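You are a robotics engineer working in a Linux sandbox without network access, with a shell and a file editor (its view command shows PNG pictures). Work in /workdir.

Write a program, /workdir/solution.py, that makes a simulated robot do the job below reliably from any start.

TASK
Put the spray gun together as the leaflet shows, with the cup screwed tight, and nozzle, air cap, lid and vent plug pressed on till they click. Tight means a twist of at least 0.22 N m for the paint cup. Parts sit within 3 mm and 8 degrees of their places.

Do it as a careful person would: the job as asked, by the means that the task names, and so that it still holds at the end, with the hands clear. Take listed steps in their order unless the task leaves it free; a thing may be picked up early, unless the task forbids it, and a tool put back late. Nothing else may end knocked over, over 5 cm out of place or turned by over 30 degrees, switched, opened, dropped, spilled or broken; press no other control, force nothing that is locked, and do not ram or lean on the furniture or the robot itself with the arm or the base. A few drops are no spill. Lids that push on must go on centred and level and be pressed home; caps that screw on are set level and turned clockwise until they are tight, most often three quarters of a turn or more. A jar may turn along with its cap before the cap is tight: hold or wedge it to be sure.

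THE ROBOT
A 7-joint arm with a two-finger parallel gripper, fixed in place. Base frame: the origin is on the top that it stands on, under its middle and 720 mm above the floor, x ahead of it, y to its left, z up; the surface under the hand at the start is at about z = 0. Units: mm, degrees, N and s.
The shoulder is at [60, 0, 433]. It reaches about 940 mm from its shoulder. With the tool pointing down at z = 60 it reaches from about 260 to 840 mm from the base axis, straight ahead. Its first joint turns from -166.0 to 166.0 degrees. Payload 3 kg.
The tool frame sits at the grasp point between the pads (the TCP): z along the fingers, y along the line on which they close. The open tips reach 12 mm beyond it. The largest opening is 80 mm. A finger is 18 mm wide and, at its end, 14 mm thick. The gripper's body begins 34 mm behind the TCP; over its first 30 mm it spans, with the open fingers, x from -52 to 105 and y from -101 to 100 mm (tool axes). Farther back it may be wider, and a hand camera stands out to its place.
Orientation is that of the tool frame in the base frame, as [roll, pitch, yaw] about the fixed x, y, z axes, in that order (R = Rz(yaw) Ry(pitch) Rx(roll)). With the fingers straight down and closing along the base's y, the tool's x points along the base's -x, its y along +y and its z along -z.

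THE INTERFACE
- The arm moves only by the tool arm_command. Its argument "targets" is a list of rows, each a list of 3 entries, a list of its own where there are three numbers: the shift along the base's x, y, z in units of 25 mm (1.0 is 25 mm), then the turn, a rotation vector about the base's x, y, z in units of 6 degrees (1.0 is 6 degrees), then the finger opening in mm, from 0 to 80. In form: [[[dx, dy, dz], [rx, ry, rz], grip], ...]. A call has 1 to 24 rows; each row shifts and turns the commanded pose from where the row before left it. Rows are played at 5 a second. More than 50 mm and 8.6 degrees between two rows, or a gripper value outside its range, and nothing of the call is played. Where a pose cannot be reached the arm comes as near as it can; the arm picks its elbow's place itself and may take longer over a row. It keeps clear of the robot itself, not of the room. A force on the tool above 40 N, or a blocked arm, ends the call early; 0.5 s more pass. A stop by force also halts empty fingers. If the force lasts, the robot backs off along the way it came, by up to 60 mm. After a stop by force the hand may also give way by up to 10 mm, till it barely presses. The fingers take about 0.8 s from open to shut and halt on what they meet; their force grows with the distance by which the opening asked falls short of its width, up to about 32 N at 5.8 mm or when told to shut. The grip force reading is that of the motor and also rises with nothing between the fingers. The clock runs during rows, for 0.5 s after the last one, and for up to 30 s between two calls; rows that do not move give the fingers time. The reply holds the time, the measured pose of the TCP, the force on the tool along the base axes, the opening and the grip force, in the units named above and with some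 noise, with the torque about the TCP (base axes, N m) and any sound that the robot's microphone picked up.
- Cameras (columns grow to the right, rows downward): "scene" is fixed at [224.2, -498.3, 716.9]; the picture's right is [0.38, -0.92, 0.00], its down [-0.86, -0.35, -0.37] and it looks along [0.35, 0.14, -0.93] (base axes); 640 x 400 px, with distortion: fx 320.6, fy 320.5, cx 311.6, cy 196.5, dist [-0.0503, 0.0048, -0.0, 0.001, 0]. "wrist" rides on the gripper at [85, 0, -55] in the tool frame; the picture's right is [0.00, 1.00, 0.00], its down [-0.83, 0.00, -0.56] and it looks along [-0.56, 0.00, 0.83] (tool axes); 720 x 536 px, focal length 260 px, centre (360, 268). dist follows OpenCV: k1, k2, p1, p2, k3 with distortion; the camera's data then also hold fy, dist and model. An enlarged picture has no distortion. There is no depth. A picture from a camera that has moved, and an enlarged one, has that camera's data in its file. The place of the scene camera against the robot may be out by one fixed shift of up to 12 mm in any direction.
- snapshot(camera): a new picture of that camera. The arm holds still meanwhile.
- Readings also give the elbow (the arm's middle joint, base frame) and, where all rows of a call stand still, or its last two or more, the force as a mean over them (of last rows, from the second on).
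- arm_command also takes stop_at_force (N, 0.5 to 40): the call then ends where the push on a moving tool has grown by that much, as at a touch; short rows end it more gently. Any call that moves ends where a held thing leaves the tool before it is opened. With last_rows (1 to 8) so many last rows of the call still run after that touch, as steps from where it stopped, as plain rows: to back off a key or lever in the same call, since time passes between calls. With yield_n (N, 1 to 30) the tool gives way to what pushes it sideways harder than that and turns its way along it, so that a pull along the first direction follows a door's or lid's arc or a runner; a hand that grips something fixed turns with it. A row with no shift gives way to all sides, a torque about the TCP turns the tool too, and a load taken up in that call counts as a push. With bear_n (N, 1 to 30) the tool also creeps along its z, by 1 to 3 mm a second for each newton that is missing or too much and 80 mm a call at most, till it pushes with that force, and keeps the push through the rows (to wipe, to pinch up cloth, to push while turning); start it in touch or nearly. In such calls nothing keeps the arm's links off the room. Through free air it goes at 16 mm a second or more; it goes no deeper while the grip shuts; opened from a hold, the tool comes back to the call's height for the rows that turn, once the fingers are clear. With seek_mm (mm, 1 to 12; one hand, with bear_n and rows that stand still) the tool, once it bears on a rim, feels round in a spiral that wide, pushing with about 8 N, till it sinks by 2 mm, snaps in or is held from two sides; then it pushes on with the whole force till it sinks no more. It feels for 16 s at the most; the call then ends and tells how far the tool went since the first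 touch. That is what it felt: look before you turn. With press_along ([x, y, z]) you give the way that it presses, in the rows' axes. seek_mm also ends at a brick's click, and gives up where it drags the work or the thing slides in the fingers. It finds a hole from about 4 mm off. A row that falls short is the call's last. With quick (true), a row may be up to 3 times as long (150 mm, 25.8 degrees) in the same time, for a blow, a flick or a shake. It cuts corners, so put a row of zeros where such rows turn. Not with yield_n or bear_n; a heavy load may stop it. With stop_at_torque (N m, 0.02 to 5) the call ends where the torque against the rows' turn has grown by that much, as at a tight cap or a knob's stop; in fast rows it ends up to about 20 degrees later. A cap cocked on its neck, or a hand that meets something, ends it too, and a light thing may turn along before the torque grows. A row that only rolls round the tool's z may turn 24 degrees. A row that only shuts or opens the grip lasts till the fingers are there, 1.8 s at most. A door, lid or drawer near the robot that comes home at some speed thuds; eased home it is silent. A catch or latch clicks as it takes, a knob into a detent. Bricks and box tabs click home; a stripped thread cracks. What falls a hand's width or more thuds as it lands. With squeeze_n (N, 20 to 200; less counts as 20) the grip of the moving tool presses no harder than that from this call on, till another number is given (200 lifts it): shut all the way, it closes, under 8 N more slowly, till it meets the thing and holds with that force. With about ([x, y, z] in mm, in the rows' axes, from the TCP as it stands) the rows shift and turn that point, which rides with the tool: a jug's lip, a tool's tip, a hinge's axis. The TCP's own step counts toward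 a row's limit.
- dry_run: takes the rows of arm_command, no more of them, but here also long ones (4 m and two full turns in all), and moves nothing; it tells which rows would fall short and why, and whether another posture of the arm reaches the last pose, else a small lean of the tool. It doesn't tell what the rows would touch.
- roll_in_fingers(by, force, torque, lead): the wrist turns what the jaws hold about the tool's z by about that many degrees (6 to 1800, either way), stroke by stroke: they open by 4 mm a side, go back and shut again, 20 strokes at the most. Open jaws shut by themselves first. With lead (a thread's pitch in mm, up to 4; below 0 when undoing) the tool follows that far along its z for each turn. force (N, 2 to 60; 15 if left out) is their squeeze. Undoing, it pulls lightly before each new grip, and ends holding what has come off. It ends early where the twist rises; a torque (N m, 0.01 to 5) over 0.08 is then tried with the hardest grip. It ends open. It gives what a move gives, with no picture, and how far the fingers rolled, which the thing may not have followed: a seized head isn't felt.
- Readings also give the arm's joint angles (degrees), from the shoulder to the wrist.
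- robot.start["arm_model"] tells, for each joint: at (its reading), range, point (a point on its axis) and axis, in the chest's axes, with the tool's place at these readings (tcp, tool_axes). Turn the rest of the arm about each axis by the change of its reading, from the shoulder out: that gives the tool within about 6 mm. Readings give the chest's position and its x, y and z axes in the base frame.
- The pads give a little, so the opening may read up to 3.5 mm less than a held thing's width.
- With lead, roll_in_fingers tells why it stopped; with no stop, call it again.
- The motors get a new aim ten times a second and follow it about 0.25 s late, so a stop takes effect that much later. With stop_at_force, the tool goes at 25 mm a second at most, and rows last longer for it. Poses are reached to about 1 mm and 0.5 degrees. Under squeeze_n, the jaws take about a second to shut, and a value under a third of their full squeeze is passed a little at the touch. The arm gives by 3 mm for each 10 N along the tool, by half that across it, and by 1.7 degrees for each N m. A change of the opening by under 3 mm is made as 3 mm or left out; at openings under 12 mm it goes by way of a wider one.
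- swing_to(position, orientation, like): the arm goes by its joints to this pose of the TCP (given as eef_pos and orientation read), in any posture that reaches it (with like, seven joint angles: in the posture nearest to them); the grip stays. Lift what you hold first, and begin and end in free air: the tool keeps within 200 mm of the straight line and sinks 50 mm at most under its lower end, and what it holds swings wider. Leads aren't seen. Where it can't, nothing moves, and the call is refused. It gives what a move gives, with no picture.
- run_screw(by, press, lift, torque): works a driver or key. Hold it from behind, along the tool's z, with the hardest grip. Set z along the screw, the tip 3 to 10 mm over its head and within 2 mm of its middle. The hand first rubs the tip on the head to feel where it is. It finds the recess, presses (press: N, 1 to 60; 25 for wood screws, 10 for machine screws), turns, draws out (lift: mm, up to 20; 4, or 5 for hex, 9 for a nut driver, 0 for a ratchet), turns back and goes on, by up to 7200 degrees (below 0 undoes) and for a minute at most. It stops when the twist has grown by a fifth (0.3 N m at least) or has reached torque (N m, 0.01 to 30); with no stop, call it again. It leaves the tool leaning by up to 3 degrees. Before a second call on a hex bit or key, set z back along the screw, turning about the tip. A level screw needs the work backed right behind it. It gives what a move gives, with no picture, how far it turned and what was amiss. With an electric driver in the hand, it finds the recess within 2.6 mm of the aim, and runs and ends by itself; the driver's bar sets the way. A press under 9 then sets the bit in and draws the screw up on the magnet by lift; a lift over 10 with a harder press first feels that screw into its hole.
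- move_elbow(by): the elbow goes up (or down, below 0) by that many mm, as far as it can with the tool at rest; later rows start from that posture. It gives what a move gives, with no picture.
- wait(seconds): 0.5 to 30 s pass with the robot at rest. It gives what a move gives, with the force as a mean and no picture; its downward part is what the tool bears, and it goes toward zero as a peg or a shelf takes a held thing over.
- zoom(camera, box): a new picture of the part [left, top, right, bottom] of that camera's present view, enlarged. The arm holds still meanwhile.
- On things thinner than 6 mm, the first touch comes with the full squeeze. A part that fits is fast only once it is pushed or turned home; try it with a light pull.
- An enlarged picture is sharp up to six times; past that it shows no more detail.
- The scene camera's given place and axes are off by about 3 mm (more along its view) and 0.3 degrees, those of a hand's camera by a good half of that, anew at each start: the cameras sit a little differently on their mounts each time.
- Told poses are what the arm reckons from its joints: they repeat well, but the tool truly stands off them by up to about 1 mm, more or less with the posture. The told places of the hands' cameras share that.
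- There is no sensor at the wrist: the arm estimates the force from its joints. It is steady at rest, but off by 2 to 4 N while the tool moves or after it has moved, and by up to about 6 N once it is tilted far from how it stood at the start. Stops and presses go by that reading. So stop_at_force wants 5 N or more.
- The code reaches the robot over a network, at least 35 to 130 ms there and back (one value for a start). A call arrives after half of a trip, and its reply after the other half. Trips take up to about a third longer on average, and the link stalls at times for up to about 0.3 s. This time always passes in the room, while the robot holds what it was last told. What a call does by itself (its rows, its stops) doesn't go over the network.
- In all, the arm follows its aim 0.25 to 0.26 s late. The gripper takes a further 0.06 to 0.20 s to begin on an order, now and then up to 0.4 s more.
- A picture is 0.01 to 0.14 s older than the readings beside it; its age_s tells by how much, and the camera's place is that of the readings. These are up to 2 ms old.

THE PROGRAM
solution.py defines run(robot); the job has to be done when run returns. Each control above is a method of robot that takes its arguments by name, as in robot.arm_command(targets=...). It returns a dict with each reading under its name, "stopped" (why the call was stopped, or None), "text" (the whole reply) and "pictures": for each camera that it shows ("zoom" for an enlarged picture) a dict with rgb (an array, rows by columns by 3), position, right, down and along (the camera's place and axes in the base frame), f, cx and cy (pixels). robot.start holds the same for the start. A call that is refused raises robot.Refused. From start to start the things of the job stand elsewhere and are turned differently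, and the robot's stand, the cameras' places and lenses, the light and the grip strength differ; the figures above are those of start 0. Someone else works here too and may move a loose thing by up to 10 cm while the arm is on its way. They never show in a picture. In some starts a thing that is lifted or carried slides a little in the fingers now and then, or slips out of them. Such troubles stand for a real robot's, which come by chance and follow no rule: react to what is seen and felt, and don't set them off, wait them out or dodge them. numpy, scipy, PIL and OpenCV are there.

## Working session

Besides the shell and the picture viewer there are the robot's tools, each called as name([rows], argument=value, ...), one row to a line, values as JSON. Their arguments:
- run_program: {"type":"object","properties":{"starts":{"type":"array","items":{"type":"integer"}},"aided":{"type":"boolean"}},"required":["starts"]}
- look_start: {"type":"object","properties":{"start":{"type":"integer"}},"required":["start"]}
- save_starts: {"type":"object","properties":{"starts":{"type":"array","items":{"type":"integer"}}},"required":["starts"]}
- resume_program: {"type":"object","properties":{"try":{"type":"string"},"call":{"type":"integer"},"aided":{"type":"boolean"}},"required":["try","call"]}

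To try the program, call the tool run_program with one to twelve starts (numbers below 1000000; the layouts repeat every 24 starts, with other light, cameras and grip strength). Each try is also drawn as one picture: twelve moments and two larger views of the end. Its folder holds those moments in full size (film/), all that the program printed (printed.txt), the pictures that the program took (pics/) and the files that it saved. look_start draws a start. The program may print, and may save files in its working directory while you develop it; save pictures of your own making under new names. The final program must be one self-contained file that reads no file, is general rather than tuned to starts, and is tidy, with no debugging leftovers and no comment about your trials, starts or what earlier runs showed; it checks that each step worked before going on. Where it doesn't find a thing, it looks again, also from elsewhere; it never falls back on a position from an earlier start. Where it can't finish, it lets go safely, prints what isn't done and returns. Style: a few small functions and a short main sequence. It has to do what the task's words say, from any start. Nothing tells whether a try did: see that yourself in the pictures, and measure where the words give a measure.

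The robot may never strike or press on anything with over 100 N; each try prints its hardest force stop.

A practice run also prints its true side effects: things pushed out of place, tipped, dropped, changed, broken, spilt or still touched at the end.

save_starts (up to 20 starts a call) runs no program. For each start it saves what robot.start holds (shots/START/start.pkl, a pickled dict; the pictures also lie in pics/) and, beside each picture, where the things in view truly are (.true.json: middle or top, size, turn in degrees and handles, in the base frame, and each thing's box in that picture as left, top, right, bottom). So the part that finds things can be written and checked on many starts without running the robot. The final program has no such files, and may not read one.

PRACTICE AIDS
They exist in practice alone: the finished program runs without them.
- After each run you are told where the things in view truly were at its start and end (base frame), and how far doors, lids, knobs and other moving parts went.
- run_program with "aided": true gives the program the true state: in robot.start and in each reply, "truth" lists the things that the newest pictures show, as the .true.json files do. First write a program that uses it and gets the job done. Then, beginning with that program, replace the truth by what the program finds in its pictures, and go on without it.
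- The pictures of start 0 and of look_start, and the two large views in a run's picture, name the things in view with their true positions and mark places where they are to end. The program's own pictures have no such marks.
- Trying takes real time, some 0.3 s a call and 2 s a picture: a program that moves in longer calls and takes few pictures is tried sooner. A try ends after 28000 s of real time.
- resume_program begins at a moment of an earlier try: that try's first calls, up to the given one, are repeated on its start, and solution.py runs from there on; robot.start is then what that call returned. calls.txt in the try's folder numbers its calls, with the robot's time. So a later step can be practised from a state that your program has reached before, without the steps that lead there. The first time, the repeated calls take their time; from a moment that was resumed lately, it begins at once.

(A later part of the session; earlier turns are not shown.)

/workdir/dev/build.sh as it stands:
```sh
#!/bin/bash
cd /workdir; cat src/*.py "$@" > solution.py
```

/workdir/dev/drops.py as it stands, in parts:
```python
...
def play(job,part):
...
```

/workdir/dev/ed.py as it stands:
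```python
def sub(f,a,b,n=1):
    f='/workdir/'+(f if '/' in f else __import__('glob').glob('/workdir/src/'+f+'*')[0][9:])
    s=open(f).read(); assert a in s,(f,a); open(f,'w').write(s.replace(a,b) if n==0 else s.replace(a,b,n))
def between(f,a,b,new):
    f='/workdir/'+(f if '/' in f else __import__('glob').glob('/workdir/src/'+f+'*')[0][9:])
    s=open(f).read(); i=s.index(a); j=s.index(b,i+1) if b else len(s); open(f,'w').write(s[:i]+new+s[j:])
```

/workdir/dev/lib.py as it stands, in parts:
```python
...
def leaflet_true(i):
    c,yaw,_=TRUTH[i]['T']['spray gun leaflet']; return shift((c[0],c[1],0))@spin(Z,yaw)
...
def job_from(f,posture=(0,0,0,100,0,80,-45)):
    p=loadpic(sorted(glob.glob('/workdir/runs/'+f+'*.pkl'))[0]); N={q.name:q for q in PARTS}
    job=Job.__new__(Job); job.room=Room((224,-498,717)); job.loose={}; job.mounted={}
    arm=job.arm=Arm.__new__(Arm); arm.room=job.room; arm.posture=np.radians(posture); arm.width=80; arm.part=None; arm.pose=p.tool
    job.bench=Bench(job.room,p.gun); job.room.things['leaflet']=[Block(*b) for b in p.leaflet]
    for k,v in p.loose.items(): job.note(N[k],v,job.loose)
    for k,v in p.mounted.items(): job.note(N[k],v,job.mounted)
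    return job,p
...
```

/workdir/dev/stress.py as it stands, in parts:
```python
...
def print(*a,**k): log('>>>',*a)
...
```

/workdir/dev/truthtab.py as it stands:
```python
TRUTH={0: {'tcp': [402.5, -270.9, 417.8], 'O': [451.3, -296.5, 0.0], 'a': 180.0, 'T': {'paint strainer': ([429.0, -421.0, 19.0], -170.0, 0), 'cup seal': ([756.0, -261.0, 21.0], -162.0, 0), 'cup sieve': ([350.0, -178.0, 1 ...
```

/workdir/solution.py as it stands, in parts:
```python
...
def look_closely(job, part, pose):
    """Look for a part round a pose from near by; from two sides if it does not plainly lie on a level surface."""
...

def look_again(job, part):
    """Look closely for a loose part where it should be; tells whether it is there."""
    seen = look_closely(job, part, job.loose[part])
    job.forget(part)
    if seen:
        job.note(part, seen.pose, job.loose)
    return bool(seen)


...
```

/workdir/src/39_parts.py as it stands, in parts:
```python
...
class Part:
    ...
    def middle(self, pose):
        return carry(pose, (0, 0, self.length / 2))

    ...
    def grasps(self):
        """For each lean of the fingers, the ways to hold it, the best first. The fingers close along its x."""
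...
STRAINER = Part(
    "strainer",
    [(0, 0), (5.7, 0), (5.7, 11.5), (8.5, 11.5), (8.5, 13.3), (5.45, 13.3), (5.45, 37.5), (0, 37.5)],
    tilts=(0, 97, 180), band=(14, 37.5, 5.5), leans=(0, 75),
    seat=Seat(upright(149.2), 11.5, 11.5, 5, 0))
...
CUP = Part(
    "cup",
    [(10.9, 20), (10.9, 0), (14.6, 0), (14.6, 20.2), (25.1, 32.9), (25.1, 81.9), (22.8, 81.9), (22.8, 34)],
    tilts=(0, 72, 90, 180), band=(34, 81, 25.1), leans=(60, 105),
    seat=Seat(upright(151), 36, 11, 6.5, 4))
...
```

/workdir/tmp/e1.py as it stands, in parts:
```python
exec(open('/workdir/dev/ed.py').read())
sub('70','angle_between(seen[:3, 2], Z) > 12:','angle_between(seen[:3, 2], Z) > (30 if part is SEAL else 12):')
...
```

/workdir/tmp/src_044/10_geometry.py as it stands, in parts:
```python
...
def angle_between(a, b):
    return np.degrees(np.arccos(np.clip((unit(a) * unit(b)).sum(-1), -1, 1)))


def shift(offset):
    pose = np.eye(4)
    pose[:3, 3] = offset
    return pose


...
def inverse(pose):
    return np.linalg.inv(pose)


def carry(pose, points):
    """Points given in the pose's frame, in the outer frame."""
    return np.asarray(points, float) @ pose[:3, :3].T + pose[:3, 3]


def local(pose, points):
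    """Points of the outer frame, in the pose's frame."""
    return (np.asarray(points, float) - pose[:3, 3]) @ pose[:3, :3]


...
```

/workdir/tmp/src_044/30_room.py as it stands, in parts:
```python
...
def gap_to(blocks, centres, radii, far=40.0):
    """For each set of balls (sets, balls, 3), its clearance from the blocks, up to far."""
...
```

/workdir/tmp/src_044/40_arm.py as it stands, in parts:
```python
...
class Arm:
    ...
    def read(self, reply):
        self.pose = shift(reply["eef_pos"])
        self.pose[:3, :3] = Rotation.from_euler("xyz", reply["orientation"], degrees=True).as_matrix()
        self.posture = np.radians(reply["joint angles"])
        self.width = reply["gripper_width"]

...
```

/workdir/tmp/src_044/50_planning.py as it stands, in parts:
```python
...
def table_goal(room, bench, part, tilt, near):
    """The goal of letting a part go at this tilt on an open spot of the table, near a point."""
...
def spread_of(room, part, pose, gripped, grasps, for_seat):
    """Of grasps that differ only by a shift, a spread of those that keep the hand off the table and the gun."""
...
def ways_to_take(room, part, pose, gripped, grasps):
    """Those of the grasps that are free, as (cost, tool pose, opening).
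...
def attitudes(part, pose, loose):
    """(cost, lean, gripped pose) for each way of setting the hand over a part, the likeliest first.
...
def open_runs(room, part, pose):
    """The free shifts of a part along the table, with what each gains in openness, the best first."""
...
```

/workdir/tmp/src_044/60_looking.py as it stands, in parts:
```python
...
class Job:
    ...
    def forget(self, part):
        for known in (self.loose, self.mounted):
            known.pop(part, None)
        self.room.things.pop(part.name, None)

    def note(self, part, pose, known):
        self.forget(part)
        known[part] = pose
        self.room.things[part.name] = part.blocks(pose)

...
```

```bash
cd /workdir; python3 dev/sh.py 044_start15[13] 'v045_survey.jpg,v046_closestrainer.jpg,v099_survey.jpg,v100_closestrainer.jpg' 2 520; cat src/38_bench.py src/37_models.py
```

```text
4
# ---------------------------------------------------------------- the bench round the gun

LEAFLET_SLOPE = spin(X, -27)


def gun_blocks(gun):
    blocks = [rod(gun @ BARREL, (0, 0, start), (0, 0, end), radius) for start, end, radius in
              ((-98, 30, 12), (23.5, 30, 21.5), (30, 37.5, 17.4), (37.5, 46, 13.5))]
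    return blocks + [
        rod(gun, (0, 0, 125), (0, 0, 146.3), 14), rod(gun, (0, 0, 146), (0, 0, 160), 9.5),
        rod(gun, (-47, 0, 125), (-47, -26, 125), 8), box(gun, (-94, -4, 135), (-57, 4, 163)),
        box(gun @ shift((-56, 0, 120)) @ spin(Y, 14), (-14, -11, -92), (14, 11, 0)),
        box(gun, (-38, -5, 50), (-17, 5, 115)), box(gun, (-96, -19, 0), (-60, 16, 34))]


def fixture_blocks(gun):
    """The gun's foot plate, the jig with its peg and the tray with its rails."""
    blocks = [box(gun, (-123, -40, 0), (37, 40, 5)), box(gun, (-350, -80, 0), (-190, 40, 18)),
              rod(gun, (-270, -55, 18), (-270, -55, 26), 12.5), rod(gun, (-270, -55, 26), (-270, -55, 35), 8),
              box(gun, (175, -55, 0), (325, 15, 18))]
    blocks += [rod(gun, (x, y, 5), (x, y, 9), 6) for x in (-111, 26) for y in (-30, 30)]
    return blocks + [box(gun, (200, -31, 18), (230, -9, 21)), box(gun, (270, -35, 18), (310, -5, 21))]


class Bench:
    """The gun and the fixed things round it."""

    def __init__(self, room, gun):
        self.gun = gun = frame(gun[:3, 3] * [1, 1, 0], Z, gun[:3, 0])
        self.fixtures = fixture_blocks(gun)
        wall = box(gun, (-2000, 435, 0), (2000, 900, 2000))
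        room.things.update(gun=gun_blocks(gun), fixtures=self.fixtures, wall=[wall])

    def on_table(self, points):
        p = local(self.gun, points)
        return (np.abs(p[..., 0] - 10) < 670) & (p[..., 1] > -395) & (p[..., 1] < 430)

    def height_under(self, point):
        """The height of the table, or of the fixture on it, at a point."""
        tops = [block.pose[2, 3] + block.half[2] for block in self.fixtures
                if block_distance(block, [(point[0], point[1], block.pose[2, 3])])[0] < 0]
        return max(tops, default=0.0) + 0.5


def leaflet_blocks(foot):
    return [box(foot @ LEAFLET_SLOPE, (-216, -5, -5), (216, 25, 303)), box(foot, (-216, 120, 0), (216, 205, 255)),
            box(foot, (-216, 60, 0), (216, 130, 125))]


# ---------------------------------------------------------------- the gun and the finger pads

# The gun's frame: origin on the table under the inlet, x along the barrel to the nose, z up.
BARREL = frame((0, 0, 125), X, Y)
GUN = Shape(
    [Lathe([(0, -97.5), (6.9, -97.5), (7.9, -96.5), (7.9, -77.5), (10.8, -77.5), (11.8, -76.5), (11.8, 30.7),
            (17.3, 30.7), (17.3, 37.5), (13.45, 37.5), (13.45, 44.9), (12.45, 45.9), (6.3, 45.9), (5.25, 44.9),
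            (5.25, 37.8), (0, 37.8)], BARREL),
     Lathe([(0, 125), (13.75, 125), (13.75, 146.3), (9.4, 146.3), (9.4, 158.6), (7.9, 160.1), (6.1, 160.1),
            (6.1, 140), (0, 140)])],
    blocks=[rod(BASE, (23.5, 0, 125), (29.5, 0, 125), 21.5), rod(BASE, (-47, 0, 125), (-47, -26, 125), 7.5),
            box(BASE, (-92, -3.5, 150), (-58, 3.5, 162)), box(BASE, (-68, -3.5, 135), (-58, 3.5, 162)),
            box(BASE, (-72, -11, 60), (-42, 11, 118))])

# The edges of one dark finger pad that the hand camera sees, with y from the pad's face.
PAD_EDGES = np.array([[(8.77, 1.2, 9.3), (8.77, 7.5, 9.3)], [(8.77, 1, -5.64), (8.77, 7.5, -5.64)],
                      [(-8.77, 0.7, -5.64), (-8.77, 7, -5.64)], [(8.77, 9.29, 8), (8.77, 9.29, -4)],
                      [(7, 8.17, -5.64), (-6, 8.17, -5.64)], [(-8.77, -0.05, -4.5), (-8.77, -0.05, 0)]])


def mount_from_pads(picture):
    """The true place of the camera on the tool, from a picture of the two pads, and how well they fit."""
    pad = PAD_EDGES + [0, picture.opening / 2, 0]
    tool, picture.tool = picture.tool, None
    pads = Shape(lines=np.vstack([pad, pad * [1, -1, 1]]))
    seen, share = fit(pads, tool, [picture], (3, 3, 3, 0.17, 0.17, 0.17), 7, size_doubt=0)
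    picture.tool = tool
    return inverse(seen) @ picture.pose, share
```

View /workdir/tmp/a.png

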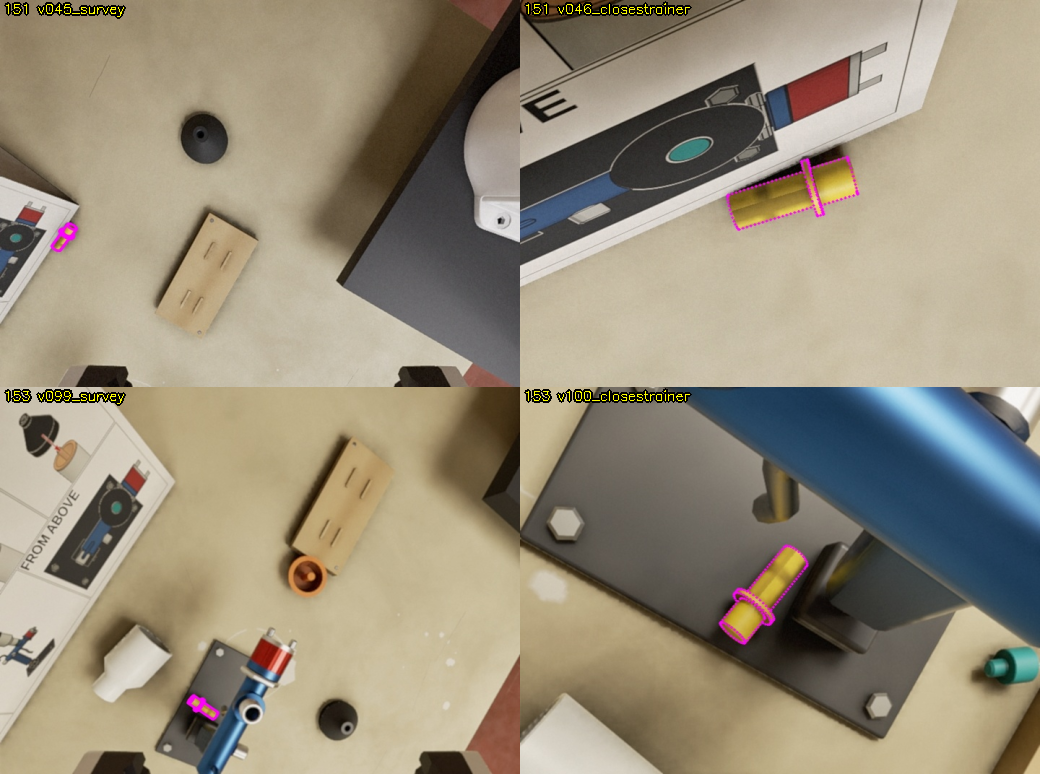

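```bash
cd /workdir; export OMP_NUM_THREADS=1 OPENBLAS_NUM_THREADS=1; cat dev/drops.py; cat > /tmp/t.py <<'EOF'
exec(open('/workdir/dev/lib.py').read())
job,p=job_from('044_start151/v046')
pose=p.items[0]; part=STRAINER; job.note(part,pose,job.loose)
G=job.bench.gun
print(local(G,part.middle(pose)),G[:3,:3].T@pose[:3,2])
skin=carry(pose,part.skin)
for n,bl in job.room.things.items():
    if n!=part.name: print(n,gap_to(bl,skin[None],np.zeros(len(skin))))
for b in job.room.things['leaflet']: print(local(G,b.pose[:3,3]),b.half, gap_to([b],skin[None],np.zeros(len(skin))))
print(len(open_runs(job.room,part,pose)),[(round(g,1),(G[:3,:3].T@m).round()) for g,m in open_runs(job.room,part,pose)[:8]])
goal=table_goal(job.room,job.bench,part,97,pose[:3,3])
C=Counter()
for base,lean,gripped in attitudes(part,pose,True):
    gr=spread_of(job.room,part,pose,gripped,part.grasps[lean],False)
    C['n']+=1; C['gr']+=bool(gr)
    w=ways_to_take(job.room,part,pose,gripped,gr); C['w']+=bool(w)
    if w: print(base,lean,angle_between(gripped[:3,2],pose[:3,2]),w[0][0])
print(C)
EOF
python3 /tmp/t.py
```

```text
# offline recovery test: drops.py MODE SEED0 COUNT  (MODE plate|wide)
exec(open('/workdir/dev/lib.py').read())
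def setup(i,part):
    job=bare_job(MOUNTS[i][1],LEAF[i]); k=PARTS.index(part); job.moves=Counter()
    for p in PARTS[:k]: job.note(p,job.seat(p),job.mounted)
    for p in PARTS[k+1:]: job.note(p,tpose(i,p),job.loose)
    return job
REST={NOZZLE:(0,57,90,90,137),CAP:(0,90,90,90,142),STRAINER:(97,97,97,180),SEAL:(0,),CUP:(72,90,90,90,180),SIEVE:(0,0,0,65,150,180),LID:(0,0,127,180),PLUG:(58,90,90,180)}
def rest(job,part,xy,yaw,tilt,roll):
    pose=shift((xy[0],xy[1],0))@spin(Z,yaw)@part.lying(tilt)@spin(Z,roll)
    return shift(Z*job.bench.height_under(part.middle(pose)))@pose
def case(mode,seed):
    rng=np.random.default_rng(seed); i=int(rng.integers(24)); part=PARTS[seed%8]; job=setup(i,part); G=job.bench.gun
    while True:
        uv=rng.uniform([-130,-45],[60,45]) if mode=='plate' else rng.normal([0,-20],[170,120])
        tilt=rng.choice(REST[part]); pose=rest(job,part,carry(G,(*uv,0)),rng.uniform(0,360),tilt,rng.uniform(0,180) if tilt!=142 else 0)
        if gap_to(job.room.blocks([part.name,'table']+['fixtures']*(tilt==142)),carry(pose,part.skin)[None],np.zeros(len(part.skin)))[0]>-0.2 and job.bench.on_table(pose[:3,3]) and not shadowed(carry(G,(0,-100,500)),pose[None,:3,3],job.room.things['leaflet']+STAND[1:])[0]: break
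    job.note(part,pose,job.loose); return job,part,'L%d %s t%d %s'%(i,SHORT[part],tilt,uv.round())
def play(job,part):
    G=job.bench.gun; out=[]; job.arm.part=None
    for step in range(6):
        pose=job.loose[part]
        try: pl,g=choose_taking(job,part,8+4*step)
        except NoWay:
            P=plan_pushing(job.arm,part,pose)
            if not P: return out+['STUCK']
            mv=(P[0][2][3]-P[0][2][1])[:3,3]; new=shift(mv)@pose; new=shift(Z*(job.bench.height_under(part.middle(new))-carry(new,part.skin)[:,2].min()))@new
            job.note(part,new,job.loose); out.append('push%s'%(mv@G[:3,:3]).round()[:2]); continue
        if not g: return out+['ok %.0f'%pl[0].cost]
        held=pl[0].held
        if part is CAP: held=held@spin(Z,np.degrees(np.arctan2(*(inverse(pl[0].tool@held)@pose)[[1,0],0])))
        job.forget(part); job.moves[part]+=1; job.arm.part,job.arm.held,job.arm.pose=part,held,pl[0].tool
        try: opts=ways_to_lay(job,g)
        except Trouble: return out+['NOLAY']
        new=opts[job.arm.choose(opts)[0][1]][1][2]@held; job.arm.part=None
        t=angle_between(new[:3,2],Z); ts=min(set(REST[part]),key=lambda x:abs(x-t)); z=new[:3,2]; yaw=np.degrees(np.arctan2(z[1],z[0]))
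        lvl=spin(Z,yaw)@part.lying(t); roll=np.degrees(np.arctan2(new[:3,0]@lvl[:3,1],new[:3,0]@lvl[:3,0]))
        job.note(part,rest(job,part,part.middle(new),yaw,ts,roll),job.loose); out.append('move%.0f>t%.0f'%(pl[0].cost,t))
    return out+['LOOP']
if __name__=='__main__':
    for seed in (range(int(sys.argv[2]),int(sys.argv[2])+int(sys.argv[3])) if ',' not in sys.argv[2] else eval(sys.argv[2])):
        job,part,name=case(sys.argv[1],seed); t=time.time(); r=play(job,part)
        print(seed,name,' '.join(r),'%.0fs'%(time.time()-t),flush=True)
[202.1  162.36   7.65] [-0.97  0.22 -0.13]
stand [40.]
table [-0.13]
scene camera [40.]
gun [40.]
fixtures [40.]
wall [40.]
leaflet [-6.86]
seal [40.]
sieve [40.]
vent plug [40.]
cup [40.]
lid [40.]
nozzle [40.]
air cap [40.]
[ 52.39 263.89 128.22] [216.  15. 154.] [-6.86]
[ 64.57 348.96 127.5 ] [216.   42.5 127.5] [40.]
[ 55.   282.15  62.5 ] [216.   35.   62.5] [40.]
66 [(np.float64(9.6), array([  31., -116.,    0.])), (np.float64(9.5), array([   0., -120.,    0.])), (np.float64(9.3), array([  60., -104.,    0.])), (np.float64(9.1), array([ -31., -116.,    0.])), (np.float64(8.5), array([ 85., -85.,   0.])), (np.float64(8.2), array([ -60., -104.,    0.])), (np.float64(8.1), array([104., -60.,   0.])), (np.float64(8.1), array([  0., -80.,   0.]))]
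Counter({'n': 2476, 'gr': 89, 'w': 0})
```

```bash
cd /workdir; cat src/30_room.py
```

```text
# ---------------------------------------------------------------- obstacles and paths

Block = namedtuple("Block", "pose half round")


def box(pose, low, high):
    low, high = np.array(low, float), np.array(high, float)
    return Block(pose @ shift((low + high) / 2), (high - low) / 2, False)


def rod(pose, start, end, radius):
    start, end = np.array(start, float), np.array(end, float)
    return Block(pose @ frame((start + end) / 2, end - start), np.array([radius, radius, norm(end - start) / 2]), True)


def block_distance(block, points):
    p = np.abs(local(block.pose, points))
    if block.round:
        over = np.column_stack([np.hypot(p[:, 0], p[:, 1]), p[:, 2]]) - block.half[1:]
    else:
        over = p - block.half
    return norm(np.maximum(over, 0)) + np.minimum(over.max(1), 0)


def gap_to(blocks, centres, radii, far=40.0):
    """For each set of balls (sets, balls, 3), its clearance from the blocks, up to far."""
    points, radii = centres.reshape(-1, 3), np.tile(radii, len(centres))
    low, high = (points - radii[:, None] - far).T.copy(), (points + radii[:, None] + far).T.copy()
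    gaps = np.full(len(points), far)
    for block in blocks:
        middle, extent = block.pose[:3, 3], np.abs(block.pose[:3, :3]) @ block.half
        near = np.flatnonzero(low[2] < middle[2] + extent[2])
        for k in range(3):
            near = near[(low[k, near] < middle[k] + extent[k]) & (high[k, near] > middle[k] - extent[k])]
        if len(near):
            gaps[near] = np.minimum(gaps[near], block_distance(block, points[near]) - radii[near])
    return gaps.reshape(len(centres), -1).min(1)


def shadowed(eye, points, blocks):
    """Which points lie behind one of the blocks, seen from the eye."""
    hidden = np.zeros(len(points), bool)
    for block in blocks:
        start, ends = local(block.pose, eye), local(block.pose, points)
        with np.errstate(divide="ignore", invalid="ignore"):
            times = (np.array([-block.half, block.half])[:, None] - start) / (ends - start)
        enter, leave = times.min(0).max(1), times.max(0).min(1)
        hidden |= (enter < leave) & (leave > 0) & (enter < 1)
    return hidden


STAND = [box(BASE, (-198, -130, 72), (149, 219, 101)), rod(BASE, (10, 0, 0), (10, 0, 75), 115),
         rod(BASE, (-160, 172, 100), (-160, 172, 1300), 28), rod(BASE, (-160, 172, 100), (-160, 172, 116), 46),
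         rod(BASE, (60, 0, 100), (60, 0, 245), 100), box(BASE, (-98, -92, 100), (70, 92, 200))]
CLUTTER_HEIGHT = 40.0


class Room:
    """Everything that the arm has to keep clear of, as named lists of blocks, and the tool poses that did no good."""

    def __init__(self, scene_camera):
        self.things = {"stand": STAND, "table": [box(BASE, (-2000, -2000, -200), (2000, 2000, 0))],
                       "scene camera": [box(shift(scene_camera), (-45, -45, -35), (45, 45, 400))]}
        self.failed, self.random = [], np.random.default_rng(0)

    def blocks(self, without=()):
        return [block for name, blocks in self.things.items() if name not in without for block in blocks]

    def reluctance(self, poses):
        """A cost for tool poses that are like those that did no good."""
        costs = np.zeros(len(poses))
        for old in self.failed:
            costs += 4 * np.exp(-np.square((poses - old)[:, :3] / [0.5, 0.5, 0.5, 18]).sum((1, 2)))
        return costs

    def tool_gap(self, poses, balls, without=()):
        """The clearance of balls that ride on the tool, for an array of tool poses."""
        if not len(poses):
            return np.zeros(0)
        centres = np.einsum("nij,kj->nki", poses[:, :3, :3], balls[:, :3]) + poses[:, None, :3, 3]
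        return gap_to(self.blocks(without), centres, balls[:, 3], far=15.0)

    def arm_gap(self, postures, tool_balls, with_tool=True):
        """The clearance of the arm from the room and from itself, for an array of postures."""
        links = link_balls(postures, tool_balls)

        def joined(*which):
            return np.concatenate([links[k][0] for k in which], 1), np.concatenate([links[k][1] for k in which])

        def apart(one, other):
            return (norm(one[0][:, :, None] - other[0][:, None]) - one[1][:, None] - other[1]).min((1, 2))

        big = tool_balls[:, 3] > 10
        hand = links[6][0][:, big], links[6][1][big]
        gaps = [gap_to(self.blocks(), *joined(2, 3, 4, 5)) - link_margin(postures),
                apart(joined(4, 5), joined(0, 1)), apart(hand, joined(0, 1, 2, 3)) - 5,
                apart(hand, (links[4][0][:, :4], links[4][1][:4])) + 10]
        if with_tool:
            gaps.append(gap_to(self.blocks(), *links[6]))
        return np.min(gaps, 0)

    def gaps_along(self, posture, poses, tool_balls, with_tool=True):
        """The clearance of the arm in a posture, and at each of the poses as it moves straight on through them."""
        postures = [posture[None]]
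        for pose in poses:
            postures.append(follow(postures[-1], pose)[0])
        return self.arm_gap(np.vstack(postures), tool_balls, with_tool)

    def route(self, start, goal, tool_balls):
        """Postures between which the arm can swing freely from start to goal, or None."""
        def gap(postures):
            axes, origins = link_frames(postures)
            lowest = (axes[6][:, 2] @ tool_balls[:, :3].T - tool_balls[:, 3]).min(1) + origins[6][:, 2]
            return np.minimum(self.arm_gap(postures, tool_balls), np.maximum(lowest - CLUTTER_HEIGHT, 3))

        at_ends = gap(np.array([start, goal]))

        def free(a, b):
            steps = np.linspace(a, b, int(np.degrees(np.abs(b - a).max()) / 1.5) + 2)
            from_ends = np.degrees(np.abs(steps[:, None] - [start, goal]).max(2))
            needed = np.minimum(18.0, (at_ends - 1.5 + 0.5 * from_ends).min(1))
            return all((gap(steps[k]) >= needed[k]).all() for k in (slice(2, None, 5), slice(None)) if len(steps[k]))

        path = [start, goal] if free(start, goal) else self.grow_trees(start, goal, free)
        if path is None:
            return None
        short = [0]
        while short[-1] < len(path) - 1:
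            here = short[-1]
            short.append(next(k for k in range(len(path) - 1, here, -1) if k == here + 1 or free(path[here], path[k])))
        return [path[k] for k in short]

    def grow_trees(self, start, goal, free):
        """Grow a tree of postures from each end until the two meet."""
        trees = [[[start]], [[goal]]]
        for count in range(1, 1500):
            own, other = trees[count % 2], trees[1 - count % 2]
            aim = start + self.random.random() * (goal - start) + self.random.normal(0, 0.35 + count % 700 / 500, 7)
            aim = np.clip(aim, JOINT_RANGE[:, 0] + 0.08, JOINT_RANGE[:, 1] - 0.08)
            branch = min(own, key=lambda b: norm(b[-1] - aim))
            new = branch[-1] + unit(aim - branch[-1]) * min(norm(aim - branch[-1]), self.random.uniform(0.2, 0.9))
            if not free(branch[-1], new):
                continue
            own.append(branch + [new])
            for meeting in sorted(other, key=lambda b: norm(b[-1] - new))[:2]:
                if free(new, meeting[-1]):
                    path = own[-1] + meeting[::-1]
                    return path if count % 2 == 0 else path[::-1]
        return None

    def low_way(self, start, end, turn, tool_balls):
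        """Tool poses from start to end, turning as given and no higher than the things in between ask for, or None."""
        move = end[:3, 3] - start[:3, 3]
        shares = np.linspace(0, 1, int(max(norm(move[:2]) / 19, norm(turn) / 6)) + 2)
        poses = np.array([moved(start, share * move, share * turn) for share in shares])
        poses[:, 2, 3] = CLUTTER_HEIGHT - (poses[:, 2, :3] @ tool_balls[:, :3].T - tool_balls[:, 3]).min(1)
        blocked = np.arange(len(poses))
        for _ in range(35):
            blocked = blocked[self.tool_gap(poses[blocked], tool_balls) < 14]
            poses[blocked, 2, 3] += 10
        heights = np.concatenate([[start[2, 3]], poses[:, 2, 3], [end[2, 3]]])
        apart = np.abs(np.arange(len(heights)) - np.arange(1, len(heights) - 1)[:, None])
        poses[:, 2, 3] = (heights - 18 * np.maximum(apart - 1, 0)).max(1)
        way = [start] + [pose for a, b in zip([start, *poses], [*poses, end]) for pose in in_steps(a, b, 27, 7)]
        gaps = self.tool_gap(np.array(way), tool_balls)
        return way if gaps.min() > min(6, gaps[0], gaps[-1]) - 1 else None

    def postures_along(self, poses, tool_balls, first=None):
        """The postures from which straight moves lead through the poses, the postures they end in, and their costs."""
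        first = postures = postures_for(poses[0]) if first is None else first
        costs = strain(first)
        for k, pose in enumerate(poses):
            if not len(postures):
                break
            after, there = follow(postures, pose) if k else (postures, True)
            gaps = self.arm_gap(after, tool_balls, with_tool=False)
            good = there & (joint_room(after) > 2.5) & (gaps > 0) & (np.abs(after - postures).max(1) < 0.8)
            costs = np.maximum(costs, strain(after) + np.maximum(0, 1 - gaps / 20))
            first, postures, costs = first[good], after[good], costs[good]
        return first, postures, costs


def is_gentle(start, goal):
    """Whether the tool stays near the straight line in a swing from one posture to the other."""
    tool = link_frames(np.linspace(start, goal, 13))[1][6]
    straight = np.linspace(tool[0], tool[-1], 13)
    return norm(tool - straight).max() < 110 and tool[:, 2].min() > straight[:, 2].min() - 25
```

```bash
cd /workdir; export OMP_NUM_THREADS=1 OPENBLAS_NUM_THREADS=1; cat > /tmp/t.py <<'EOF'
__name__='x'
exec(open('/workdir/dev/drops.py').read())
for back in (3,5,7):
    job,p=job_from('044_start151/v046'); job.moves=Counter()
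    pose=p.items[0]; part=STRAINER; job.note(part,pose,job.loose)
    L=job.room.things['leaflet']; y=L[1].pose[:3,1]
    job.room.things['leaflet']=[b._replace(pose=shift(back*y)@b.pose) for b in L]
    t=time.time(); print(back,play(job,part),time.time()-t)
job,p=job_from('044_start153/v100'); job.moves=Counter()
pose=p.items[0]; part=STRAINER; job.note(part,pose,job.loose); G=job.bench.gun
print(local(G,part.middle(pose)),G[:3,:3].T@pose[:3,2]); skin=carry(pose,part.skin)
for n,bl in job.room.things.items():
    if n!=part.name: print(n,gap_to(bl,skin[None],np.zeros(len(skin))))
print(len(open_runs(job.room,part,pose)),[(round(g,1),(G[:3,:3].T@m).round()) for g,m in open_runs(job.room,part,pose)[:8]])
print(play(job,part))
job.forget(CUP); print(play(job,part))
EOF
python3 /tmp/t.py
```

```text
3 ['move15>t97', 'ok 5'] 7.518346548080444
5 ['move13>t97', 'ok 6'] 6.10361909866333
7 ['move13>t97', 'ok 5'] 4.7699737548828125
[-52.17  14.35  12.49] [-0.21 -0.97 -0.14]
stand [40.]
table [4.52]
scene camera [40.]
gun [-1.43]
fixtures [-0.48]
wall [40.]
leaflet [40.]
seal [40.]
vent plug [40.]
lid [40.]
sieve [40.]
cup [40.]
air cap [40.]
39 [(np.float64(10.6), array([   0., -120.,    0.])), (np.float64(9.9), array([  31., -116.,    0.])), (np.float64(9.6), array([  60., -104.,    0.])), (np.float64(8.9), array([ 85., -85.,   0.])), (np.float64(8.8), array([  0., -80.,   0.])), (np.float64(8.5), array([104.,  60.,   0.])), (np.float64(8.1), array([85., 85.,  0.])), (np.float64(7.1), array([ 21., -77.,   0.]))]
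['STUCK']
['STUCK']
```

```bash
cd /workdir; export OMP_NUM_THREADS=1 OPENBLAS_NUM_THREADS=1; cat > /tmp/t.py <<'EOF'
exec(open('/workdir/dev/lib.py').read())
R=[]
for i in range(24):
    T=leaflet_true(i); L=LEAF[i]; d=inverse(L)@T
    R.append([*d[:2,3],(np.degrees(np.arctan2(d[1,0],d[0,0]))+45)%90-45])
R=np.array(R); print(R.round(1).T); print(R.mean(0),R.std(0))
EOF
python3 /tmp/t.py
```

```text
Traceback (most recent call last):
  File "/tmp/t.py", line 4, in <module>
    T=leaflet_true(i); L=LEAF[i]; d=inverse(L)@T
  File "<string>", line 50, in leaflet_true
KeyError: 'spray gun leaflet'
```

```bash
cd /workdir; export OMP_NUM_THREADS=1 OPENBLAS_NUM_THREADS=1; cat > /tmp/t.py <<'EOF'
exec(open('/workdir/dev/lib.py').read())
R=[]
for i in range(24):
    if 'spray gun leaflet' not in TRUTH[i]['T']: continue
    T=leaflet_true(i); L=LEAF[i]; d=inverse(L)@T
    R.append([*d[:2,3],(np.degrees(np.arctan2(d[1,0],d[0,0]))+45)%90-45])
R=np.array(R); print(R.round(1).T); print(R.mean(0),R.std(0))
EOF
python3 /tmp/t.py
```

```text
[[  3.1 -27.1   0.7   1.3  -0.7  -1.7   3.2  -0.6  -1.5   1.2   2.    2.3]
 [ 93.8  98.3  97.9  99.1  99.7  97.4  94.3  98.3  96.7  99.5  99.4  95.4]
 [ -0.1   0.7   0.    1.    0.    0.8  -1.    1.1   0.1  -0.1   0.1  -1.1]]
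[-1.5  97.47  0.12] [7.89 1.96 0.66]
```

```bash
cd /workdir; cat > /tmp/e.py <<'EOF'
exec(open('/workdir/dev/ed.py').read())
sub('65','''def look_again(job, part):
    """Look closely for a loose part where it should be; tells whether it is there."""
    seen = look_closely(job, part, job.loose[part])
    job.forget(part)
    if seen:
        job.note(part, seen.pose, job.loose)
''','''def set_leaflet_back(job, points):
    """The leaflet is known only roughly; the points of a part that lies against it show that it stands no nearer."""
    blocks = job.room.things["leaflet"]
    inside = -gap_to(blocks, points[None], np.zeros(len(points)))[0]
    if 2 < inside < 11:
        back = shift((inside - 2) * job.bench.gun[:3, 1])
        job.room.things["leaflet"] = [block._replace(pose=back @ block.pose) for block in blocks]


def look_again(job, part):
    """Look closely for a loose part where it should be; tells whether it is there."""
    seen = look_closely(job, part, job.loose[part])
    job.forget(part)
    if seen:
        job.note(part, seen.pose, job.loose)
        set_leaflet_back(job, carry(seen.pose, part.skin))
''')
EOF
python3 /tmp/e.py; cp -r src tmp/src_045; dev/build.sh dev/hooks.py; python3 -c "import ast;ast.parse(open('solution.py').read())"
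```

```text
(no output)
```

run_program(starts=[159,160,161,162,163,164,165,166,167,168,169,170])

```text
start 159: the program ran to its end; ended at 752 s after 675 calls; force stops 0; side effects: none; picture: runs/045_start159/film.png
truly, at the start (base frame, mm): paint strainer middle [387.0, 149.0, 24.0], turned -13.0 degrees; cup seal middle [191.0, 97.0, 21.0], turned -8.0 degrees; cup sieve middle [576.0, 13.0, 16.0], turned -10.0 degrees; fluid nozzle middle [713.0, 127.0, 28.0], turned 90.0 degrees; air cap middle [790.0, 128.0, 35.0], turned 180.0 degrees; paint cup middle [487.0, 274.0, 24.0], turned -178.0 degrees; cup lid middle [590.0, 265.0, 18.0], turned 15.0 degrees; vent plug middle [493.0, 65.0, 8.0], turned -74.0 degrees; spray gun leaflet middle [426.0, 443.0, 133.0], turned -6.0 degrees
truly, at the end (base frame, mm): cup seal middle [500.0, 148.0, 149.0], turned -14.0 degrees; air cap middle [556.0, 148.0, 125.0], turned -91.0 degrees; paint cup middle [500.0, 148.0, 192.0], turned -80.0 degrees; cup lid middle [500.0, 148.0, 243.0], turned 14.0 degrees; vent plug middle [500.0, 148.0, 263.0], turned 154.0 degrees; spray gun leaflet middle [426.0, 443.0, 133.0], turned -6.0 degrees

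start 160: the program ran to its end; ended at 675 s after 570 calls; force stops 0; side effects: none; picture: runs/045_start160/film.png
truly, at the start (base frame, mm): paint strainer middle [643.0, 47.0, 19.0], turned -34.0 degrees; cup seal middle [716.0, 373.0, 29.0], turned -135.0 degrees; cup sieve middle [282.0, 70.0, 16.0], turned 136.0 degrees; fluid nozzle middle [399.0, 7.0, 28.0], turned -45.0 degrees; air cap middle [345.0, -48.0, 35.0], turned 45.0 degrees; paint cup middle [805.0, 260.0, 24.0], turned 96.0 degrees; cup lid middle [521.0, 54.0, 18.0], turned -17.0 degrees; vent plug middle [539.0, 219.0, 8.0], turned 0.0 degrees
truly, at the end (base frame, mm): air cap middle [525.0, 104.0, 125.0], turned 135.0 degrees; paint cup middle [564.0, 143.0, 192.0], turned -110.0 degrees; cup lid middle [564.0, 143.0, 243.0], turned -21.0 degrees; vent plug middle [564.0, 143.0, 263.0], turned 70.0 degrees

start 161: the program ran to its end; ended at 719 s after 632 calls; force stops 0; side effects: none; picture: runs/045_start161/film.png
truly, at the start (base frame, mm): paint strainer middle [210.0, -390.0, 24.0], turned -62.0 degrees; cup seal middle [-3.0, -273.0, 21.0], turned -26.0 degrees; cup sieve middle [288.0, -575.0, 16.0], turned 165.0 degrees; fluid nozzle middle [382.0, -626.0, 28.0], turned 45.0 degrees; air cap middle [437.0, -680.0, 35.0], turned 135.0 degrees; paint cup middle [27.0, -472.0, 24.0], turned -55.0 degrees; cup lid middle [380.0, -493.0, 18.0], turned -31.0 degrees; vent plug middle [78.0, -179.0, 8.0], turned 159.0 degrees; spray gun leaflet middle [508.0, -377.0, 133.0], turned -51.0 degrees
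truly, at the end (base frame, mm): cup seal middle [247.0, -462.0, 149.0], turned -18.0 degrees; air cap middle [285.0, -500.0, 125.0], turned -135.0 degrees; paint cup middle [246.0, -461.0, 192.0], turned 153.0 degrees; cup lid middle [246.0, -461.0, 243.0], turned -37.0 degrees; vent plug middle [246.0, -461.0, 263.0], turned -169.0 degrees; spray gun leaflet middle [508.0, -377.0, 133.0], turned -51.0 degrees

start 162: the program ran to its end; ended at 780 s after 656 calls; force stops 0; side effects: none; picture: runs/045_start162/film.png
truly, at the start (base frame, mm): paint strainer middle [600.0, 216.0, 19.0], turned -156.0 degrees; cup seal middle [752.0, 474.0, 21.0], turned -126.0 degrees; cup sieve middle [416.0, -54.0, 16.0], turned -115.0 degrees; fluid nozzle middle [364.0, 113.0, 28.0], turned -45.0 degrees; air cap middle [310.0, 58.0, 35.0], turned 45.0 degrees; paint cup middle [467.0, 270.0, 24.0], turned -138.0 degrees; cup lid middle [345.0, 292.0, 18.0], turned -46.0 degrees; vent plug middle [693.0, 297.0, 8.0], turned -59.0 degrees
truly, at the end (base frame, mm): cup seal middle [530.0, 249.0, 149.0], turned -162.0 degrees; air cap middle [490.0, 210.0, 125.0], turned 135.0 degrees; paint cup middle [529.0, 249.0, 192.0], turned 1.0 degrees; cup lid middle [529.0, 249.0, 243.0], turned -50.0 degrees; vent plug middle [529.0, 249.0, 263.0], turned -96.0 degrees; spray gun leaflet middle [760.0, 114.0, 133.0], turned -127.0 degrees

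start 163: the program ran to its end; ended at 876 s after 718 calls; force stops 0; side effects: none; picture: runs/045_start163/film.png
truly, at the start (base frame, mm): paint strainer middle [394.0, 242.0, 24.0], turned -92.0 degrees; cup seal middle [230.0, 193.0, 29.0], turned 0.0 degrees; cup sieve middle [722.0, 161.0, 16.0], turned 4.0 degrees; fluid nozzle middle [713.0, 227.0, 28.0], turned 90.0 degrees; air cap middle [790.0, 228.0, 35.0], turned 180.0 degrees; paint cup middle [371.0, 372.0, 24.0], turned 118.0 degrees; cup lid middle [619.0, 174.0, 18.0], turned 30.0 degrees; vent plug middle [159.0, 155.0, 8.0], turned -61.0 degrees
truly, at the end (base frame, mm): air cap middle [556.0, 248.0, 125.0], turned 91.0 degrees; paint cup middle [500.0, 248.0, 192.0], turned -31.0 degrees; cup lid middle [500.0, 248.0, 243.0], turned 25.0 degrees; vent plug middle [500.0, 248.0, 263.0], turned -136.0 degrees
Trouble with the vent plug: it is not in the fingers.

start 164: the program ran to its end; ended at 771 s after 630 calls; force stops 0; side effects: none; picture: runs/045_start164/film.png
truly, at the start (base frame, mm): paint strainer middle [496.0, 234.0, 19.0], turned -9.0 degrees; cup seal middle [191.0, 105.0, 21.0], turned 32.0 degrees; cup sieve middle [886.0, 69.0, 16.0], turned -175.0 degrees; fluid nozzle middle [713.0, 127.0, 28.0], turned 90.0 degrees; air cap middle [790.0, 128.0, 35.0], turned 180.0 degrees; paint cup middle [374.0, 17.0, 24.0], turned -82.0 degrees; cup lid middle [514.0, 20.0, 18.0], turned 146.0 degrees; vent plug middle [321.0, 179.0, 8.0], turned -118.0 degrees
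truly, at the end (base frame, mm): cup seal middle [501.0, 148.0, 149.0], turned 28.0 degrees; air cap middle [556.0, 148.0, 125.0], turned 92.0 degrees; paint cup middle [500.0, 148.0, 192.0], turned -100.0 degrees; cup lid middle [500.0, 148.0, 243.0], turned 152.0 degrees; vent plug middle [500.0, 148.0, 263.0], turned -86.0 degrees

start 165: the program ran to its end; ended at 883 s after 724 calls; force stops 0; side effects: none; picture: runs/045_start165/film.png
truly, at the start (base frame, mm): paint strainer middle [456.0, 349.0, 19.0], turned 17.0 degrees; cup seal middle [35.0, 241.0, 21.0], turned -2.0 degrees; cup sieve middle [467.0, 111.0, 16.0], turned 45.0 degrees; fluid nozzle middle [563.0, 277.0, 28.0], turned 90.0 degrees; air cap middle [640.0, 278.0, 35.0], turned 180.0 degrees; paint cup middle [295.0, 204.0, 24.0], turned -6.0 degrees; cup lid middle [739.0, 373.0, 18.0], turned -23.0 degrees; vent plug middle [-14.0, 319.0, 8.0], turned -151.0 degrees
truly, at the end (base frame, mm): cup seal middle [351.0, 298.0, 149.0], turned -1.0 degrees; air cap middle [406.0, 298.0, 125.0], turned 91.0 degrees; paint cup middle [350.0, 298.0, 192.0], turned -34.0 degrees; cup lid middle [350.0, 298.0, 243.0], turned -24.0 degrees; vent plug middle [350.0, 298.0, 263.0], turned 93.0 degrees; spray gun leaflet middle [343.0, 568.0, 133.0], turned -11.0 degrees

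start 166: the program ran to its end; ended at 800 s after 679 calls; force stops 0; side effects: none; picture: runs/045_start166/film.png
truly, at the start (base frame, mm): paint strainer middle [528.0, 167.0, 19.0], turned 82.0 degrees; cup seal middle [784.0, 429.0, 21.0], turned -142.0 degrees; cup sieve middle [533.0, -85.0, 16.0], turned 144.0 degrees; fluid nozzle middle [434.0, 42.0, 28.0], turned -45.0 degrees; air cap middle [381.0, -12.0, 35.0], turned 45.0 degrees; paint cup middle [641.0, 73.0, 24.0], turned -133.0 degrees; cup lid middle [389.0, 157.0, 18.0], turned 132.0 degrees; vent plug middle [714.0, 448.0, 8.0], turned 16.0 degrees
truly, at the end (base frame, mm): air cap middle [560.0, 139.0, 125.0], turned -45.0 degrees; paint cup middle [600.0, 178.0, 192.0], turned -112.0 degrees; cup lid middle [600.0, 178.0, 243.0], turned 132.0 degrees; vent plug middle [600.0, 178.0, 263.0], turned -29.0 degrees

start 167: the program ran to its end; ended at 710 s after 631 calls; force stops 0; side effects: none; picture: runs/045_start167/film.png
truly, at the start (base frame, mm): paint strainer middle [383.0, 169.0, 19.0], turned -105.0 degrees; cup seal middle [230.0, 193.0, 29.0], turned 0.0 degrees; cup sieve middle [418.0, 341.0, 16.0], turned -43.0 degrees; fluid nozzle middle [713.0, 227.0, 28.0], turned 90.0 degrees; air cap middle [790.0, 228.0, 35.0], turned 180.0 degrees; paint cup middle [505.0, 101.0, 24.0], turned 26.0 degrees; cup lid middle [607.0, 373.0, 18.0], turned 103.0 degrees; vent plug middle [333.0, 378.0, 8.0], turned 22.0 degrees; spray gun leaflet middle [458.0, 545.0, 133.0], turned -5.0 degrees
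truly, at the end (base frame, mm): air cap middle [556.0, 248.0, 125.0], turned -90.0 degrees; paint cup middle [500.0, 248.0, 192.0], turned -102.0 degrees; cup lid middle [500.0, 248.0, 243.0], turned 97.0 degrees; vent plug middle [500.0, 248.0, 263.0], turned 30.0 degrees

start 168: the program ran to its end; ended at 1013 s after 921 calls; force stops 2, the hardest at 42 N; side effects: none; picture: runs/045_start168/film.png
truly, at the start (base frame, mm): paint strainer middle [429.0, -421.0, 19.0], turned -170.0 degrees; cup seal middle [756.0, -261.0, 21.0], turned -162.0 degrees; cup sieve middle [350.0, -178.0, 16.0], turned 41.0 degrees; fluid nozzle middle [237.0, -277.0, 28.0], turned -90.0 degrees; air cap middle [161.0, -278.0, 35.0], turned 0.0 degrees; paint cup middle [479.0, -192.0, 24.0], turned -36.0 degrees; cup lid middle [88.0, -389.0, 18.0], turned -118.0 degrees; vent plug middle [508.0, -394.0, 8.0], turned -63.0 degrees
truly, at the end (base frame, mm): cup seal middle [451.0, -298.0, 149.0], turned -168.0 degrees; air cap middle [395.0, -298.0, 125.0], turned -86.0 degrees; paint cup middle [450.0, -298.0, 192.0], turned -39.0 degrees; cup lid middle [450.0, -298.0, 243.0], turned -118.0 degrees; vent plug middle [450.0, -298.0, 263.0], turned -53.0 degrees
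Trouble with the seal: a move was stopped: stopped in row 4: the held thing left the tool; the commanded pose is now the measured one.
Trouble with the seal: it is not on the gun.
Trouble with the strainer: it did not go home.
Trouble with the seal: it is no longer where it was.
Trouble with the sieve: it is not in the fingers.

start 169: the program ran to its end; ended at 716 s after 598 calls; force stops 1, the hardest at 42 N; side effects: none; picture: runs/045_start169/film.png
truly, at the start (base frame, mm): paint strainer middle [824.0, 363.0, 19.0], turned -153.0 degrees; cup seal middle [644.0, 372.0, 21.0], turned -135.0 degrees; cup sieve middle [465.0, 238.0, 16.0], turned -56.0 degrees; fluid nozzle middle [293.0, -29.0, 28.0], turned -45.0 degrees; air cap middle [239.0, -83.0, 35.0], turned 45.0 degrees; paint cup middle [389.0, 292.0, 24.0], turned 17.0 degrees; cup lid middle [348.0, 100.0, 18.0], turned 110.0 degrees; vent plug middle [614.0, 190.0, 8.0], turned 159.0 degrees; spray gun leaflet middle [601.0, -112.0, 133.0], turned -141.0 degrees
truly, at the end (base frame, mm): air cap middle [419.0, 68.0, 125.0], turned -45.0 degrees; paint cup middle [458.0, 107.0, 192.0], turned 11.0 degrees; cup lid middle [458.0, 107.0, 243.0], turned 116.0 degrees; vent plug middle [458.0, 108.0, 263.0], turned -105.0 degrees

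start 170: the program ran to its end; ended at 735 s after 634 calls; force stops 0; side effects: none; picture: runs/045_start170/film.png
truly, at the start (base frame, mm): paint strainer middle [623.0, 392.0, 19.0], turned 113.0 degrees; cup seal middle [681.0, 337.0, 29.0], turned -135.0 degrees; cup sieve middle [414.0, 68.0, 16.0], turned -171.0 degrees; fluid nozzle middle [364.0, -29.0, 28.0], turned -45.0 degrees; air cap middle [310.0, -83.0, 35.0], turned 45.0 degrees; paint cup middle [595.0, 267.0, 24.0], turned -24.0 degrees; cup lid middle [437.0, -163.0, 18.0], turned -120.0 degrees; vent plug middle [418.0, 178.0, 8.0], turned 150.0 degrees
truly, at the end (base frame, mm): cup seal middle [530.0, 108.0, 149.0], turned -132.0 degrees; air cap middle [490.0, 68.0, 125.0], turned 134.0 degrees; paint cup middle [529.0, 107.0, 192.0], turned -33.0 degrees; cup lid middle [529.0, 107.0, 243.0], turned -126.0 degrees; vent plug middle [529.0, 107.0, 263.0], turned 63.0 degrees
```

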